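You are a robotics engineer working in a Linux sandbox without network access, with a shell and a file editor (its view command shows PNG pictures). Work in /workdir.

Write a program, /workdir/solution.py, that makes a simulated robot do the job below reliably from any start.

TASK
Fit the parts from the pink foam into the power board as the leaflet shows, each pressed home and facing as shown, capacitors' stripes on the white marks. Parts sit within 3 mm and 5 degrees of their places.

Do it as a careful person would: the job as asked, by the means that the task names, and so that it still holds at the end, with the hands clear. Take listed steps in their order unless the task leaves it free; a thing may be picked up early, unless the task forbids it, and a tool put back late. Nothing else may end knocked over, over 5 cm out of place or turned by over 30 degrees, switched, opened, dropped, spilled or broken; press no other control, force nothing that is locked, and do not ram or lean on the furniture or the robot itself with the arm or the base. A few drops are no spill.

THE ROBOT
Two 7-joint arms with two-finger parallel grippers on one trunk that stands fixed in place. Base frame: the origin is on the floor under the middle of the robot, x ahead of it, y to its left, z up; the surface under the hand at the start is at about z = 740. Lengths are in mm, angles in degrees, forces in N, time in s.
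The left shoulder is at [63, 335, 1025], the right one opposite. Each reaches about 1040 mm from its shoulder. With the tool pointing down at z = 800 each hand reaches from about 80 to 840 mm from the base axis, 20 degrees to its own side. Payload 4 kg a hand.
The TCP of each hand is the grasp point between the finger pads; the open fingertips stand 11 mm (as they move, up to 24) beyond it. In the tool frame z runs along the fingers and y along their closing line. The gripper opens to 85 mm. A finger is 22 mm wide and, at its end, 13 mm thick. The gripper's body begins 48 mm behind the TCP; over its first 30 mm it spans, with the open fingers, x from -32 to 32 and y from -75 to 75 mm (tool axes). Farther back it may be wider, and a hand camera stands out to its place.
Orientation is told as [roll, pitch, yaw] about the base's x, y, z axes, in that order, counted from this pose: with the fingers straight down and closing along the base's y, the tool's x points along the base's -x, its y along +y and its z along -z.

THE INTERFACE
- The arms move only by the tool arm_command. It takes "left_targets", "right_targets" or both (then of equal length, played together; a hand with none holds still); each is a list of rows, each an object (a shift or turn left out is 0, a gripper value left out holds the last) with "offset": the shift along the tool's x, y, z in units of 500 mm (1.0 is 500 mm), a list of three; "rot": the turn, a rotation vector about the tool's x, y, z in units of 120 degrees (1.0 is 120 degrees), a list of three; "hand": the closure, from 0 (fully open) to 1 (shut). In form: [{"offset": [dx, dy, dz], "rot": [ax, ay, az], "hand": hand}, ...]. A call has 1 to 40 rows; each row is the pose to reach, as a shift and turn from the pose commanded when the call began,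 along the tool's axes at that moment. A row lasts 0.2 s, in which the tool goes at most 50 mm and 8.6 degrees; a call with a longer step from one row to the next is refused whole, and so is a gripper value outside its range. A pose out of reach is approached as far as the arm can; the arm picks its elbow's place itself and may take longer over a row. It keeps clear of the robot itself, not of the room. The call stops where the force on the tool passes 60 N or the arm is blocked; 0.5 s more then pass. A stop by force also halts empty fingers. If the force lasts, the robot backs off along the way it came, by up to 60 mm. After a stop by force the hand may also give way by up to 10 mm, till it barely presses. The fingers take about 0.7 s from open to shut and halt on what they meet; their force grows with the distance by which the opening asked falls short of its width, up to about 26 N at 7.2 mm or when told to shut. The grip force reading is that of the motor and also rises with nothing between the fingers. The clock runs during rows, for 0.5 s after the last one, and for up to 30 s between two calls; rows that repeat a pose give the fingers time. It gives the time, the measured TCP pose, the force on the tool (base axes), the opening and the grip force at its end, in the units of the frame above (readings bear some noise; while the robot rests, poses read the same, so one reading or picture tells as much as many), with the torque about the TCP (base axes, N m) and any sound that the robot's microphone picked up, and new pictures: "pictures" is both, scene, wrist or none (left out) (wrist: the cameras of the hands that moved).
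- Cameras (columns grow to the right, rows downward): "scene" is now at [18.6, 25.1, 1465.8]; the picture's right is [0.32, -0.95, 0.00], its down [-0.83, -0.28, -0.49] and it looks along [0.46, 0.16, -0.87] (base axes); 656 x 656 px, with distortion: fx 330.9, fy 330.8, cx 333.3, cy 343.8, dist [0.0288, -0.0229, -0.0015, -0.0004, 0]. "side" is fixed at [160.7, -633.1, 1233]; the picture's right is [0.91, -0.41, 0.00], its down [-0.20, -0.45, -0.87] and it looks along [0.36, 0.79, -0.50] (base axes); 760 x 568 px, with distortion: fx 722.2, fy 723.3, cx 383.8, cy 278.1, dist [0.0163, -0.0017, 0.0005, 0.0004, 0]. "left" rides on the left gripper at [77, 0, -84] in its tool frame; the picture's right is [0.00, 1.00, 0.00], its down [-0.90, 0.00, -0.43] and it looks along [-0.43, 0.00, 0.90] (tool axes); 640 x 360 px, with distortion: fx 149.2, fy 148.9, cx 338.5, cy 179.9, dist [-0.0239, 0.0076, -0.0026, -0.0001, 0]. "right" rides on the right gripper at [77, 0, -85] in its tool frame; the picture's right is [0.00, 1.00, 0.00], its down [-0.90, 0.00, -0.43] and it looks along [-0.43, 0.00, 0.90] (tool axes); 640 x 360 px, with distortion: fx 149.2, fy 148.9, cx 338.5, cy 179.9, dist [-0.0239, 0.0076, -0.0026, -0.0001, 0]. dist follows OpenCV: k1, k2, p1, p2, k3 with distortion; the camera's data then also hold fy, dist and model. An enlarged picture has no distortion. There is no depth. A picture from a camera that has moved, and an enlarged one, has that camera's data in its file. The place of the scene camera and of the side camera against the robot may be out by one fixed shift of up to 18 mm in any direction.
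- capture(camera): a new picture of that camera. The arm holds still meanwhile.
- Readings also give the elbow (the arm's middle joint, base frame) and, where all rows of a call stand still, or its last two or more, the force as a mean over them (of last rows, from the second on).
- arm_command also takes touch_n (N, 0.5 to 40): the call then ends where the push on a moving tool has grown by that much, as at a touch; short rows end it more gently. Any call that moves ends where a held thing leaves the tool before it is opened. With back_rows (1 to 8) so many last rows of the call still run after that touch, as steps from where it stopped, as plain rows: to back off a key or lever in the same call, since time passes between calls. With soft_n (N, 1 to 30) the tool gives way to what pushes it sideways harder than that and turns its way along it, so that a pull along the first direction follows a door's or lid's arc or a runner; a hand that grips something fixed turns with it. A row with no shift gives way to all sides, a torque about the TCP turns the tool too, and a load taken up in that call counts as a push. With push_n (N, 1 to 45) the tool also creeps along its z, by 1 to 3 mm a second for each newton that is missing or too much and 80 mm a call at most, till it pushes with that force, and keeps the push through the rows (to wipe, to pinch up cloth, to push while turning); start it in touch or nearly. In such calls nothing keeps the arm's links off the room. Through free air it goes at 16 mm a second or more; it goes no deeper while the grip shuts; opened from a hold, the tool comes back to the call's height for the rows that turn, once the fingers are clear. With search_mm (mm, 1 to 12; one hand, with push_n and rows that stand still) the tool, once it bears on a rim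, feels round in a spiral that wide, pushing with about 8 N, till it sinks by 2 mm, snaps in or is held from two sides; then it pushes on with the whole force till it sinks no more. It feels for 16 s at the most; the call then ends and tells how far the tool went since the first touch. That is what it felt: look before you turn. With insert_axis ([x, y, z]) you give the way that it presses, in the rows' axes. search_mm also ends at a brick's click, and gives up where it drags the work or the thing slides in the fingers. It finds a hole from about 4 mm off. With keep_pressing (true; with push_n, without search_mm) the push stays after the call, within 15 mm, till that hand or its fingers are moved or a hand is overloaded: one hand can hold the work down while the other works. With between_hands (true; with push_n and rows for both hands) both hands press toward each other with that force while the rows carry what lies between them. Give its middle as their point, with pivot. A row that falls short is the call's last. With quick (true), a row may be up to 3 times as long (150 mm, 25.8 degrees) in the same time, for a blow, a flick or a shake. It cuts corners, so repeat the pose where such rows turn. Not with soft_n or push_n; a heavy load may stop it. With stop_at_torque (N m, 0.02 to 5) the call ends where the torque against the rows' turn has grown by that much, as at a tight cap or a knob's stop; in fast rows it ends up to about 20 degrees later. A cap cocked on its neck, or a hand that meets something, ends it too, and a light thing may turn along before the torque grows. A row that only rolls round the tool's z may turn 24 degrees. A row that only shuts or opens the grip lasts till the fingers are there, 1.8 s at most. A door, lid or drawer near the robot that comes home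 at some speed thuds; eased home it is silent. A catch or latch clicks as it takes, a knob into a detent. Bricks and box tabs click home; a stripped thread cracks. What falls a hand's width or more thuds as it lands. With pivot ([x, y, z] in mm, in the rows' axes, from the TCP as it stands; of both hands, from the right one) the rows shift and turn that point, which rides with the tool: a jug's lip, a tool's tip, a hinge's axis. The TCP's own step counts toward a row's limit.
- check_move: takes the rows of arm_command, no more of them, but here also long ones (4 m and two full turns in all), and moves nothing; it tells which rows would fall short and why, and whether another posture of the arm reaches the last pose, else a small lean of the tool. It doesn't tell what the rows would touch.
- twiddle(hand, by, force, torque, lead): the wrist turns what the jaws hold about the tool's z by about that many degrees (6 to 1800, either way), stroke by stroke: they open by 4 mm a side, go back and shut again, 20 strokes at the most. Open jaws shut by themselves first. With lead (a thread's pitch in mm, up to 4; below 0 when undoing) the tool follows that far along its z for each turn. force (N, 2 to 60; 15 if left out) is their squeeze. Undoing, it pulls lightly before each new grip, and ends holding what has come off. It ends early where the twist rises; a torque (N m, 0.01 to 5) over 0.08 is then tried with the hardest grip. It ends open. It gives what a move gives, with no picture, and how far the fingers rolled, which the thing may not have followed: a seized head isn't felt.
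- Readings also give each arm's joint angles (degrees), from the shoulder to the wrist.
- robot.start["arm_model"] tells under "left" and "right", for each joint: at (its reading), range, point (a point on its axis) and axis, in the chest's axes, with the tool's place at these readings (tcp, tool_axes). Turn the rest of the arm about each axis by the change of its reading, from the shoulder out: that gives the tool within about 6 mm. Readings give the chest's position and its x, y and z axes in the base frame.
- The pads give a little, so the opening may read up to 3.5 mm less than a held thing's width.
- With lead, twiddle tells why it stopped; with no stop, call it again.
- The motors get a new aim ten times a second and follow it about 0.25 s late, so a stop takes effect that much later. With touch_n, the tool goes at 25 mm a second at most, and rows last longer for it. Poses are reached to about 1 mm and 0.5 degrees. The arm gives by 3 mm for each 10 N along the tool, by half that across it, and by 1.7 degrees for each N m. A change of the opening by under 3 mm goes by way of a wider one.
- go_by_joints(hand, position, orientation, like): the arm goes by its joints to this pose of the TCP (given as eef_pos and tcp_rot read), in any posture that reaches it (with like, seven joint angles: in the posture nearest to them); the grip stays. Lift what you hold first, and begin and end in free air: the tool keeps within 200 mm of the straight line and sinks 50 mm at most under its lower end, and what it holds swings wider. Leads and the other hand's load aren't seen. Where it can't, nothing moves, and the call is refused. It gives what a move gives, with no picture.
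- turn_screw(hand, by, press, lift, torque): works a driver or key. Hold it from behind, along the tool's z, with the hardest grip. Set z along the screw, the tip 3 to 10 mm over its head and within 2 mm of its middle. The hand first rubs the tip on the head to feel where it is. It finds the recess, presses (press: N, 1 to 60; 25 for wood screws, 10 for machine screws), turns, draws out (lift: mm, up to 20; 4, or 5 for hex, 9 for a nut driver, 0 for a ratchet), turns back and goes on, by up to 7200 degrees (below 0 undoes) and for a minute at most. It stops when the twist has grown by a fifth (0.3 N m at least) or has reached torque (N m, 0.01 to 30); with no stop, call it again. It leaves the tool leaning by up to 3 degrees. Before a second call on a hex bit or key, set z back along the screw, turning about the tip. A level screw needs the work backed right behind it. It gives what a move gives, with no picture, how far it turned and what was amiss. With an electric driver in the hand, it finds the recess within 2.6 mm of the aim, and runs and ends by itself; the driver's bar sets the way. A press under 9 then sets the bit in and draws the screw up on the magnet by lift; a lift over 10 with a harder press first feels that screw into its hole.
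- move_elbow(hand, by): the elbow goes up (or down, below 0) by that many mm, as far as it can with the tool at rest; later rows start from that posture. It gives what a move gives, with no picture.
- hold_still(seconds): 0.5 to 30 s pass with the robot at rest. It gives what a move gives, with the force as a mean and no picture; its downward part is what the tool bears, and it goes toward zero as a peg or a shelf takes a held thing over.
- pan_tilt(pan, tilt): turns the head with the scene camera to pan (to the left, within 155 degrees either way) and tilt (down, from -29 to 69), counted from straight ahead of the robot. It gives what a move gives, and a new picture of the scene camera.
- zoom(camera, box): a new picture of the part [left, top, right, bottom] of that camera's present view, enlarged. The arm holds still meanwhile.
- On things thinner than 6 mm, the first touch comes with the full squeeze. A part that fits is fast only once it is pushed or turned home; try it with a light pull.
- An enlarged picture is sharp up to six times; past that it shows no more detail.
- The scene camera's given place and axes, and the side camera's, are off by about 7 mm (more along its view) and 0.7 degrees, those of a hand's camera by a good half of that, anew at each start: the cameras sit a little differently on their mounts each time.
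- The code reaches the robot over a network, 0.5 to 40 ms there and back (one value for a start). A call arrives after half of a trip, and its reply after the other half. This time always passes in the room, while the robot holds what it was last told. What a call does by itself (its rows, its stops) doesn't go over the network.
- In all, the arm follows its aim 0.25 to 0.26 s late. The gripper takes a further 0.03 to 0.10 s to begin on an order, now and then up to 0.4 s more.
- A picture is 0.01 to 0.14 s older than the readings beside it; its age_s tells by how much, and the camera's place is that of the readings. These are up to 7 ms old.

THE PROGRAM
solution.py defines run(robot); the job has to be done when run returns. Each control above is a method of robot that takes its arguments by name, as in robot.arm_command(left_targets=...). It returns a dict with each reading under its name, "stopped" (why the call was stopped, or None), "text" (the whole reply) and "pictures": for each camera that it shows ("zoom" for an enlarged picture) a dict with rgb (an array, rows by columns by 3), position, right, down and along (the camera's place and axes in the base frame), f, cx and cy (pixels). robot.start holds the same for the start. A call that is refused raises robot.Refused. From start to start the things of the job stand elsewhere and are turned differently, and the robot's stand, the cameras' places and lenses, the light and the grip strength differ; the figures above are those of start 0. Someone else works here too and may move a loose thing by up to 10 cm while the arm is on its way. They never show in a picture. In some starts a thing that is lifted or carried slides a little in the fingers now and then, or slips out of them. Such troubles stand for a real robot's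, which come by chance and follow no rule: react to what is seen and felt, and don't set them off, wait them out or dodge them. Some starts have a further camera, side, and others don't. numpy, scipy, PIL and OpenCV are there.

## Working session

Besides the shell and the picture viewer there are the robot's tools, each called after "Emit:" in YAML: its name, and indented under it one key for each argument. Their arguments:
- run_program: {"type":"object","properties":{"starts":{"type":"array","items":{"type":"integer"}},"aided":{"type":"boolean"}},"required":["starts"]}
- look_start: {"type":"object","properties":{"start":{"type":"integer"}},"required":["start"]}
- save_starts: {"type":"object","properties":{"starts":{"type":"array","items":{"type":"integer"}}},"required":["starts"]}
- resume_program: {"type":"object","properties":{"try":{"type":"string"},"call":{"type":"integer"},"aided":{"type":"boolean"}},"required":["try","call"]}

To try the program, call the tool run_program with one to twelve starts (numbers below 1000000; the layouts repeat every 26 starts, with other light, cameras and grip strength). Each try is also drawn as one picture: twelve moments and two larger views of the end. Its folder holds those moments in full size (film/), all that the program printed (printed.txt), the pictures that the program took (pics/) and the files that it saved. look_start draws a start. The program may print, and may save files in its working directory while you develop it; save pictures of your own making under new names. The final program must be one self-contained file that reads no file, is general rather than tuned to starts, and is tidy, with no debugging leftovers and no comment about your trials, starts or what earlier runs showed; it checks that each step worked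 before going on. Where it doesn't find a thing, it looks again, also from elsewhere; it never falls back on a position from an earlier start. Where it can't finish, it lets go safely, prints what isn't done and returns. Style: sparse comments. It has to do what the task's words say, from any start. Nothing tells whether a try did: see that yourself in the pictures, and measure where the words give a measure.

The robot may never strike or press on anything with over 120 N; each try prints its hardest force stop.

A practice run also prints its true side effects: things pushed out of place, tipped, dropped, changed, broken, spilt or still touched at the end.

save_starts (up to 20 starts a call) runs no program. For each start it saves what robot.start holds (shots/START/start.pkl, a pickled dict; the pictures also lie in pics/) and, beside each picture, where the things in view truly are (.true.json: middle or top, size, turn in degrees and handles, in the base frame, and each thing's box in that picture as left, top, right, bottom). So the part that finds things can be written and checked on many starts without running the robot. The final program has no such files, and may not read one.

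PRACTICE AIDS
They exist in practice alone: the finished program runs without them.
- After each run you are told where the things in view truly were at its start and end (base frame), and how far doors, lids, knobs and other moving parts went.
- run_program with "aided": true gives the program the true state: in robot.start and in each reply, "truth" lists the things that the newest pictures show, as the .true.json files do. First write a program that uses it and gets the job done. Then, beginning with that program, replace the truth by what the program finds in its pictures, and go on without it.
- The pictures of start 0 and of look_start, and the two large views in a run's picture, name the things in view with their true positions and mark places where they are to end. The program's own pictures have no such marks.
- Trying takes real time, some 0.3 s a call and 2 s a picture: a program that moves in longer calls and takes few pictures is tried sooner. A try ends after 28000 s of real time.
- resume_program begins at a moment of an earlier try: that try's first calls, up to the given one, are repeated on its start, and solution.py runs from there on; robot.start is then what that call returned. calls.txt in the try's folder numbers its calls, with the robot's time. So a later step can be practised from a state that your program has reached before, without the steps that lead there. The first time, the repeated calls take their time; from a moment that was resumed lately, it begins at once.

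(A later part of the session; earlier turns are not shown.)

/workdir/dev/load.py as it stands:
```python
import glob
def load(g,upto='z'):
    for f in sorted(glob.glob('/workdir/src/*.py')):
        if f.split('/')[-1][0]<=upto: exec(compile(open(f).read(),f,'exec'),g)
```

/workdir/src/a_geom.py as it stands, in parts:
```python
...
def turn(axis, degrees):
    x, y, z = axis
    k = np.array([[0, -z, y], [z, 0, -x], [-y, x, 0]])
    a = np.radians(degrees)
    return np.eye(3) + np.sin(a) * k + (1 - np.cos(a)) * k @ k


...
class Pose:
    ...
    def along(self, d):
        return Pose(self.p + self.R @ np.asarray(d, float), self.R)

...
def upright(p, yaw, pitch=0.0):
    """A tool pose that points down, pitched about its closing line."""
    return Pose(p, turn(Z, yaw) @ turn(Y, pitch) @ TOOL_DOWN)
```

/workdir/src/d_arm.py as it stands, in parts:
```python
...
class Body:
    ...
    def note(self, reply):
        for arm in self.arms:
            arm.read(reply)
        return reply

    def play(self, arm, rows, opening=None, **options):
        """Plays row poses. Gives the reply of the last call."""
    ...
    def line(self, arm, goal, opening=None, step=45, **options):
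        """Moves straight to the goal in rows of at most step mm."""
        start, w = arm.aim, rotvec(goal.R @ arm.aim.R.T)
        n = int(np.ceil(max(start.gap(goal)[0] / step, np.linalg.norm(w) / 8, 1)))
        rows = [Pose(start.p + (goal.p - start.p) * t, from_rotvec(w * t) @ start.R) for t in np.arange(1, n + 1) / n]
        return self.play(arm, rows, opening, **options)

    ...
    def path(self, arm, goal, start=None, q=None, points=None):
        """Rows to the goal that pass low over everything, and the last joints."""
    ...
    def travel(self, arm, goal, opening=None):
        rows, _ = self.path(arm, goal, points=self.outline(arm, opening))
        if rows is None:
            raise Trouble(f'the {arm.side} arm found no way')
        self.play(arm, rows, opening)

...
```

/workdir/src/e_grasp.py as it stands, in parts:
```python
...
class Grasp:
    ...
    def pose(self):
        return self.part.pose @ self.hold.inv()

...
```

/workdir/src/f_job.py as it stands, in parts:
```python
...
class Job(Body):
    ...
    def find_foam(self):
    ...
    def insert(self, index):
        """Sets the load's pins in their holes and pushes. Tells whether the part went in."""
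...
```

View /workdir/pics/sheet.png

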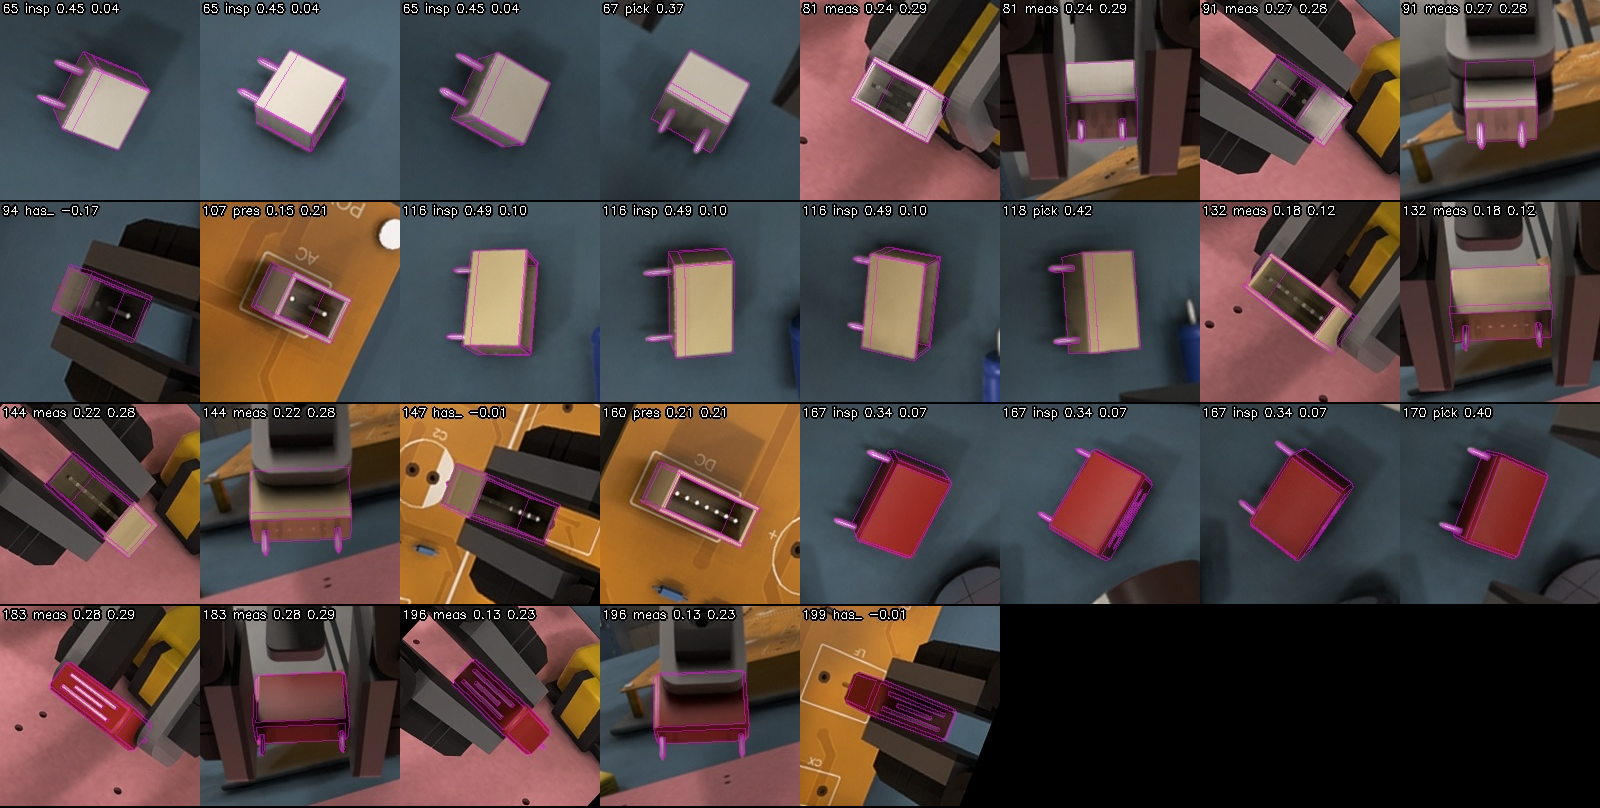

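```bash
cd /workdir && cat > dev/t22.py <<'E'
from data import *
import json
for s in range(26):
    T=[t for f in glob.glob(f'/workdir/shots/{s}/pics/*.true.json') for j in [json.load(open(f))] for t in (j['things'] if isinstance(j,dict) else j)]
    b=[t for t in T if 'board' in t['name']][0]; B=Pose(b['centre'],turn(Z,b['yaw']))
    P=B(np.array([x for _,x in SLOTS])); L=np.hypot(*(P[:,:2]-[60,335]).T); R=np.hypot(*(P[:,:2]-[60,-335]).T)
    U={tuple(t['centre']) for t in T if 'board' not in t['name']}; U=np.array(list(U)); l=np.hypot(*(U[:,:2]-[60,335]).T); r=np.hypot(*(U[:,:2]-[60,-335]).T)
    print(s,'L %.0f..%.0f R %.0f..%.0f'%(L.min(),L.max(),R.min(),R.max()),'close:',[(KINDS and SLOTS[k][0].name[:6],int(L[k]),int(R[k])) for k in range(19) if L[k]<262],'parts min L %.0f R %.0f'%(l.min(),r.min()))
E
cd dev && python3 t22.py; sed -n '/^#18[0-9] /p;/^#19[0-9] /p;/^#2[0-4][0-9] /p' ../runs/014_start2/log.txt | grep -E ' R[0-9]|move' | cut -c1-150
```

```text
0 L 257..493 R 705..927 close: [('blue c', 257, 748)] parts min L 315 R 282
1 L 392..554 R 588..823 close: [] parts min L 340 R 219
2 L 343..487 R 603..831 close: [] parts min L 389 R 240
3 L 256..472 R 655..861 close: [('blue c', 256, 748), ('green ', 259, 711)] parts min L 309 R 262
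4 L 332..490 R 629..863 close: [] parts min L 382 R 290
5 L 327..513 R 538..768 close: [] parts min L 345 R 238
6 L 249..406 R 552..787 close: [('mains ', 248, 737), ('mains ', 249, 701), ('relay', 257, 659)] parts min L 334 R 211
7 L 241..462 R 629..833 close: [('output', 257, 650), ('blue c', 241, 724), ('green ', 247, 686)] parts min L 294 R 247
8 L 256..459 R 588..749 close: [('mains ', 257, 588), ('mains ', 255, 670), ('line c', 255, 630)] parts min L 377 R 236
9 L 511..701 R 728..924 close: [] parts min L 549 R 432
10 L 192..419 R 549..737 close: [('mains ', 240, 549), ('mains ', 202, 628), ('rectif', 239, 683), ('line c', 220, 590), ('line c', 192, 668), ('bulk c', 250, 645)] parts min L 298 R 245
11 L 244..381 R 545..763 close: [('mains ', 252, 710), ('relay', 244, 664), ('blue c', 251, 579), ('blue c', 261, 545), ('standb', 244, 618)] parts min L 357 R 194
12 L 322..544 R 683..851 close: [] parts min L 384 R 299
13 L 299..434 R 643..878 close: [] parts min L 350 R 281
14 L 346..574 R 568..774 close: [] parts min L 407 R 277
15 L 368..584 R 677..886 close: [] parts min L 331 R 363
16 L 431..597 R 661..889 close: [] parts min L 500 R 378
17 L 296..434 R 607..843 close: [] parts min L 277 R 302
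18 L 302..454 R 569..804 close: [] parts min L 273 R 258
19 L 433..594 R 727..952 close: [] parts min L 341 R 345
20 L 294..479 R 502..736 close: [] parts min L 436 R 228
21 L 320..455 R 622..855 close: [] parts min L 324 R 223
22 L 363..525 R 615..836 close: [] parts min L 433 R 275
23 L 374..535 R 662..893 close: [] parts min L 415 R 293
24 L 302..500 R 457..691 close: [] parts min L 494 R 204
25 L 324..505 R 668..889 close: [] parts min L 345 R 270
#180 arm_ t=255.0 rt=400  R6 [412.1, -142.5, 822.4] [20.7, -43.3, 75.6] F[-0.19, 0.0, 0.28] w24.1 q[ 24  52  43 115 108 -84 149] 
#192 arm_ t=267.1 rt=419  R1 [412.0, -142.7, 822.6] [20.7, -42.8, 75.7] F[-0.23, -0.07, -0.19] w38.0 q[ 24  51  43 115 109 -84 148] 
#193 arm_ t=267.8 rt=421  R1 [421.6, -173.6, 853.5] [20.5, -42.8, 75.8] F[0.6, 0.8, 1.0] w38.0 q[ 22  48  46 112 114 -88 146] 
#194 arm_ t=268.7 rt=422  R1 [420.7, -174.3, 853.4] [20.7, -43.3, 75.6] F[-0.09, 0.36, 0.01] w59.7 q[ 21  49  45 112 114 -88 147] 
#200 arm_ t=277.1 rt=438  R10 [331.8, -488.6, 1018.6] [-0.1, 0.2, 62.1] F[-0.5, -0.1, 0.0] w59.7 q[ 46  20  98 110 160 -73 121] 
#201 move t=278.9 rt=440  R0 [331.5, -489.0, 1018.8] [-0.2, 0.3, 62.1] F[-0.4, -1.0, -0.4] w59.7 q[ 40   5  76 110 175 -68 100]  right hand out of rea
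#203 arm_ t=284.4 rt=449  R10 [420.3, -169.5, 849.8] [20.5, -43.0, 75.8] F[-0.2, -0.5, -0.6] w59.7 q[ 16  46  36 112 116 -81 144] 
#209 arm_ t=294.1 rt=466  R20 [331.1, -491.1, 1019.2] [-0.4, 0.1, 61.3] F[0.3, 0.3, -0.9] w59.7 q[ 46   9  88 110 170 -69 106] 
#210 move t=294.9 rt=467  R0 [331.3, -490.9, 1019.3] [-0.3, 0.1, 61.3] F[-0.5, -0.2, 0.5] w59.7 q[ 46   9  88 110 170 -69 106]  right hand out of reac
#212 arm_ t=300.5 rt=476  R10 [419.8, -169.7, 851.6] [20.4, -43.1, 75.8] F[0.4, 0.3, 1.0] w59.7 q[ 18  46  40 113 115 -83 145] 
#218 arm_ t=308.8 rt=489  R13 [332.9, -486.9, 1019.3] [-0.2, 0.0, 61.6] F[0.1, 0.1, 1.2] w59.7 q[ 48  11  91 110 168 -70 109] 
#219 move t=309.9 rt=490  R0 [332.9, -486.9, 1019.4] [-0.2, 0.0, 61.6] F[0.2, -0.5, 0.3] w59.7 q[ 44   6  82 110 174 -69 102]  right hand out of reach
#221 arm_ t=315.5 rt=495  R10 [420.1, -168.5, 851.0] [20.9, -43.0, 75.4] F[0.3, 0.3, -0.3] w59.7 q[ 17  46  38 112 116 -82 144] 
#222 arm_ t=316.4 rt=496  R1 [420.1, -168.6, 851.1] [20.8, -43.1, 75.4] F[-0.11, -0.12, 0.05] w65.8 q[ 17  46  38 112 116 -82 144] 
#223 arm_ t=317.2 rt=497  R1 [428.8, -199.6, 882.1] [20.7, -43.0, 75.4] F[0.1, 0.0, -0.1] w65.8 q[ 15  43  40 109 120 -87 142] 
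#225 arm_ t=321.1 rt=501  R11 [331.3, -490.0, 1020.7] [0.0, -0.1, 20.4] F[0.3, 0.1, 0.8] w65.8 q[ 46  17  96 110 162 -73  76] 
#226 move t=322.4 rt=502  R0 [331.9, -490.4, 1020.7] [-0.1, -0.1, 20.5] F[0.4, -0.7, 0.5] w65.8 q[ 46   8  87 110 171 -70  65]  right hand out of reac
#235 move t=339.1 rt=515  L0 [328.2, 493.3, 1021.3] [0.0, 0.0, -60.0] F[0.0, 0.8, -0.9] w23.4 q[ 17   2  51 110  -2  69 -85]  left hand out of reach, 
#236 arm_ t=341.9 rt=517  R10 [466.2, -183.6, 846.3] [-0.1, 0.1, 20.5] F[0.6, -0.3, -0.8] w59.8 q[ 60  45  64 107 132 -60  45] 
#238 arm_ t=343.5 rt=519  R5 [412.1, -43.3, 846.9] [-0.1, 0.0, 20.5] F[0.8, 0.3, -0.7] w59.8 q[ 78  48  65 103 132 -63  25] 
#240 arm_ t=344.9 rt=520  R4 [383.1, -136.2, 839.0] [0.0, 0.0, 20.5] F[0.5, 0.0, 1.0] w59.8 q[ 75  42  67 118 131 -54  40] 
#242 move t=347.5 rt=524  R0 [383.3, -136.3, 839.2] [0.0, 0.0, 20.5] F[0.2, -0.3, 0.0] w59.8 q[ 39  27  11 117 172 -37  -2]  right hand out of reach, 
#243 arm_ t=353.3 rt=530  R20 [379.1, -135.3, 828.0] [0.3, 0.6, -136.7] F[0.4, 0.4, -0.1] w19.5 q[  74   41   64  120  130  -50 -118] 
#244 arm_ t=355.0 rt=532  R6 [378.3, -135.9, 824.8] [0.3, 0.7, -176.0] F[0.5, -0.5, -0.1] w19.5 q[  78   47   72  120  124  -57 -151] 
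#246 arm_ t=356.0 rt=534  R1 [378.2, -136.9, 807.1] [0.3, 0.7, -175.9] F[0.5, 0.8, -0.4] w19.5 q[  76   48   70  121  122  -55 -149] 
#247 arm_ t=356.7 rt=535  R1 [377.2, -134.8, 807.4] [0.3, 0.7, -175.9] F[0.5, 0.0, 0.3] w19.5 q[  77   48   70  121  122  -55 -149] 
#248 arm_ t=357.4 rt=536  R1 [377.1, -135.9, 806.1] [0.3, 0.7, -175.9] F[-1.1, -0.6, 0.1] w19.5 q[  76   49   69  121  121  -55 -149] 
#249 arm_ t=358.2 rt=536  R1 [375.9, -135.1, 807.0] [0.3, 0.7, -175.9] F[0.5, -0.4, 0.6] w19.5 q[  77   48   70  121  122  -55 -149] 
```

```bash
cd /workdir && cat > solution.py <<'E'
import sys; sys.path.insert(0,'/workdir/dev')
import load, spy; load.load(globals())
def run(robot):
    robot=spy.Spy(robot); b=Job(robot); b.find_foam(); a=b.left
    b.travel(a,upright([400,320,850],120))
    b.note(robot.move_elbow(hand='left',by=200))
    for r in (270,250,243,237,231,225,219,213,205):
        try: b.line(a,upright([60+r,320,850],120),rest=0) if 0 else b.play(a,[upright([60+r+(a.aim.p[0]-60-r)*t,320,850],120) for t in (.66,.33,0,0)],touch_n=30)
        except Trouble as e: print(e)
        w=a.pose.along(-310*Z).p-a.chain.shoulder
        print(r,a.pose.p,np.round(np.linalg.norm(w),1),a.q)
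    b.travel(a,upright([700,320,850],120))
    for r in (700,710,720,725,730,735,740):
        b.play(a,[upright([60+r+(a.aim.p[0]-60-r)*t,320,850],120) for t in (.66,.33,0,0)],touch_n=30)
        w=a.pose.along(-310*Z).p-a.chain.shoulder
        print(r,a.pose.p,np.round(np.linalg.norm(w),1),a.q)
E
```

```text
(no output)
```

Emit:
run_program:
  starts: [9]
  aided: true

```text
start 9: the program ran to its end; ended at 33 s after 19 calls; force stops 0; side effects: none; picture: runs/015_start9/film.png
truly, at the start (base frame, mm): bare power board middle [661.0, 229.0, 755.0], turned -72.0 degrees; mains connector middle [478.0, -227.0, 745.0], turned -31.0 degrees; output connector middle [549.0, 28.0, 745.0], turned 81.0 degrees; mains capacitor middle [775.0, -73.0, 745.0], turned -112.0 degrees; mains capacitor middle [486.0, -11.0, 745.0], turned -150.0 degrees; film capacitor middle [509.0, -197.0, 744.0], turned 89.0 degrees; relay middle [541.0, -409.0, 747.0], turned -80.0 degrees; rectifier middle [643.0, -145.0, 760.0], turned -90.0 degrees; electrolytic capacitor middle [489.0, -93.0, 746.0], turned -14.0 degrees; electrolytic capacitor middle [472.0, -82.0, 746.0], turned 160.0 degrees; electrolytic capacitor middle [474.0, -204.0, 748.0], turned 56.0 degrees; electrolytic capacitor middle [590.0, -19.0, 748.0], turned 5.0 degrees; electrolytic capacitor middle [745.0, -269.0, 748.0], turned -136.0 degrees; line choke middle [727.0, -204.0, 763.0], turned -162.0 degrees; line choke middle [742.0, 34.0, 749.0], turned -78.0 degrees; standby transformer middle [525.0, 35.0, 751.0], turned -68.0 degrees
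truly, at the end (base frame, mm): bare power board middle [661.0, 229.0, 755.0], turned -72.0 degrees; mains connector middle [478.0, -227.0, 745.0], turned -31.0 degrees; output connector middle [549.0, 28.0, 745.0], turned 81.0 degrees; mains capacitor middle [775.0, -73.0, 745.0], turned -112.0 degrees; mains capacitor middle [486.0, -11.0, 745.0], turned -150.0 degrees; film capacitor middle [509.0, -197.0, 744.0], turned 89.0 degrees; relay middle [541.0, -409.0, 747.0], turned -80.0 degrees; rectifier middle [643.0, -145.0, 760.0], turned -90.0 degrees; electrolytic capacitor middle [489.0, -93.0, 746.0], turned -14.0 degrees; electrolytic capacitor middle [472.0, -82.0, 746.0], turned 160.0 degrees; electrolytic capacitor middle [474.0, -204.0, 748.0], turned 56.0 degrees; electrolytic capacitor middle [590.0, -19.0, 748.0], turned 5.0 degrees; electrolytic capacitor middle [745.0, -269.0, 748.0], turned -136.0 degrees; line choke middle [727.0, -204.0, 763.0], turned -162.0 degrees; line choke middle [742.0, 34.0, 749.0], turned -78.0 degrees; standby transformer middle [525.0, 35.0, 751.0], turned -68.0 degrees
270 [329.6 319.4 850.3] 301.8 [  0.8  15.2  -1.4 134.4   0.7  30.2  57.3]
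250 [310.2 319.7 850.2] 284.6 [  0.7  13.3  -1.6 137.6   0.7  28.9  57.1]
243 [303.8 319.8 850.1] 278.9 [  0.7  12.7  -1.6 138.7   0.8  28.5  57.1]
237 [297.4 319.9 850.1] 273.3 [  0.7  12.1  -1.7 139.7   0.8  28.1  57. ]
231 [290.7 320.  850.1] 267.5 [  0.6  11.4  -1.8 140.7   0.7  27.7  57. ]
225 [284.7 320.1 849.8] 262.2 [  0.6  10.9  -1.8 141.6   0.7  27.4  57. ]
219 [279.5 320.  849.8] 257.8 [  0.6  10.3  -1.9 142.5   0.7  27.1  56.9]
213 [273.3 319.1 849.9] 252.7 [  0.8   9.7  -2.  143.4   0.7  26.7  56.7]
205 [265.  319.6 850.4] 246.3 [  0.7   8.7  -2.1 144.6   0.7  26.5  56.7]
700 [760.5 318.7 851.2] 713.4 [ 0.9 66.7  0.4 28.8 -0.4 84.2 59.3]
710 [770.  318.6 850.2] 723.0 [ 0.9 69.8  0.5 22.  -0.5 88.  59.3]
720 [780.4 319.6 850.6] 733.3 [ 0.8 75.   0.8 10.2 -0.7 94.7 59.4]
725 [783.9 319.3 849.9] 736.1 [ 0.7 78.7  1.6  1.7 -1.5 99.3 59.3]
730 [784.8 319.2 850.4] 735.9 [ 0.8 78.5  2.1  2.1 -2.1 99.  59.3]
735 [787.3 319.3 849.7] 736.0 [ 1.  78.6  6.4  1.9 -6.1 98.7 59.3]
740 [787.3 319.3 849.7] 736.0 [ 1.  78.6  6.4  1.9 -6.1 98.7 59.3]
```

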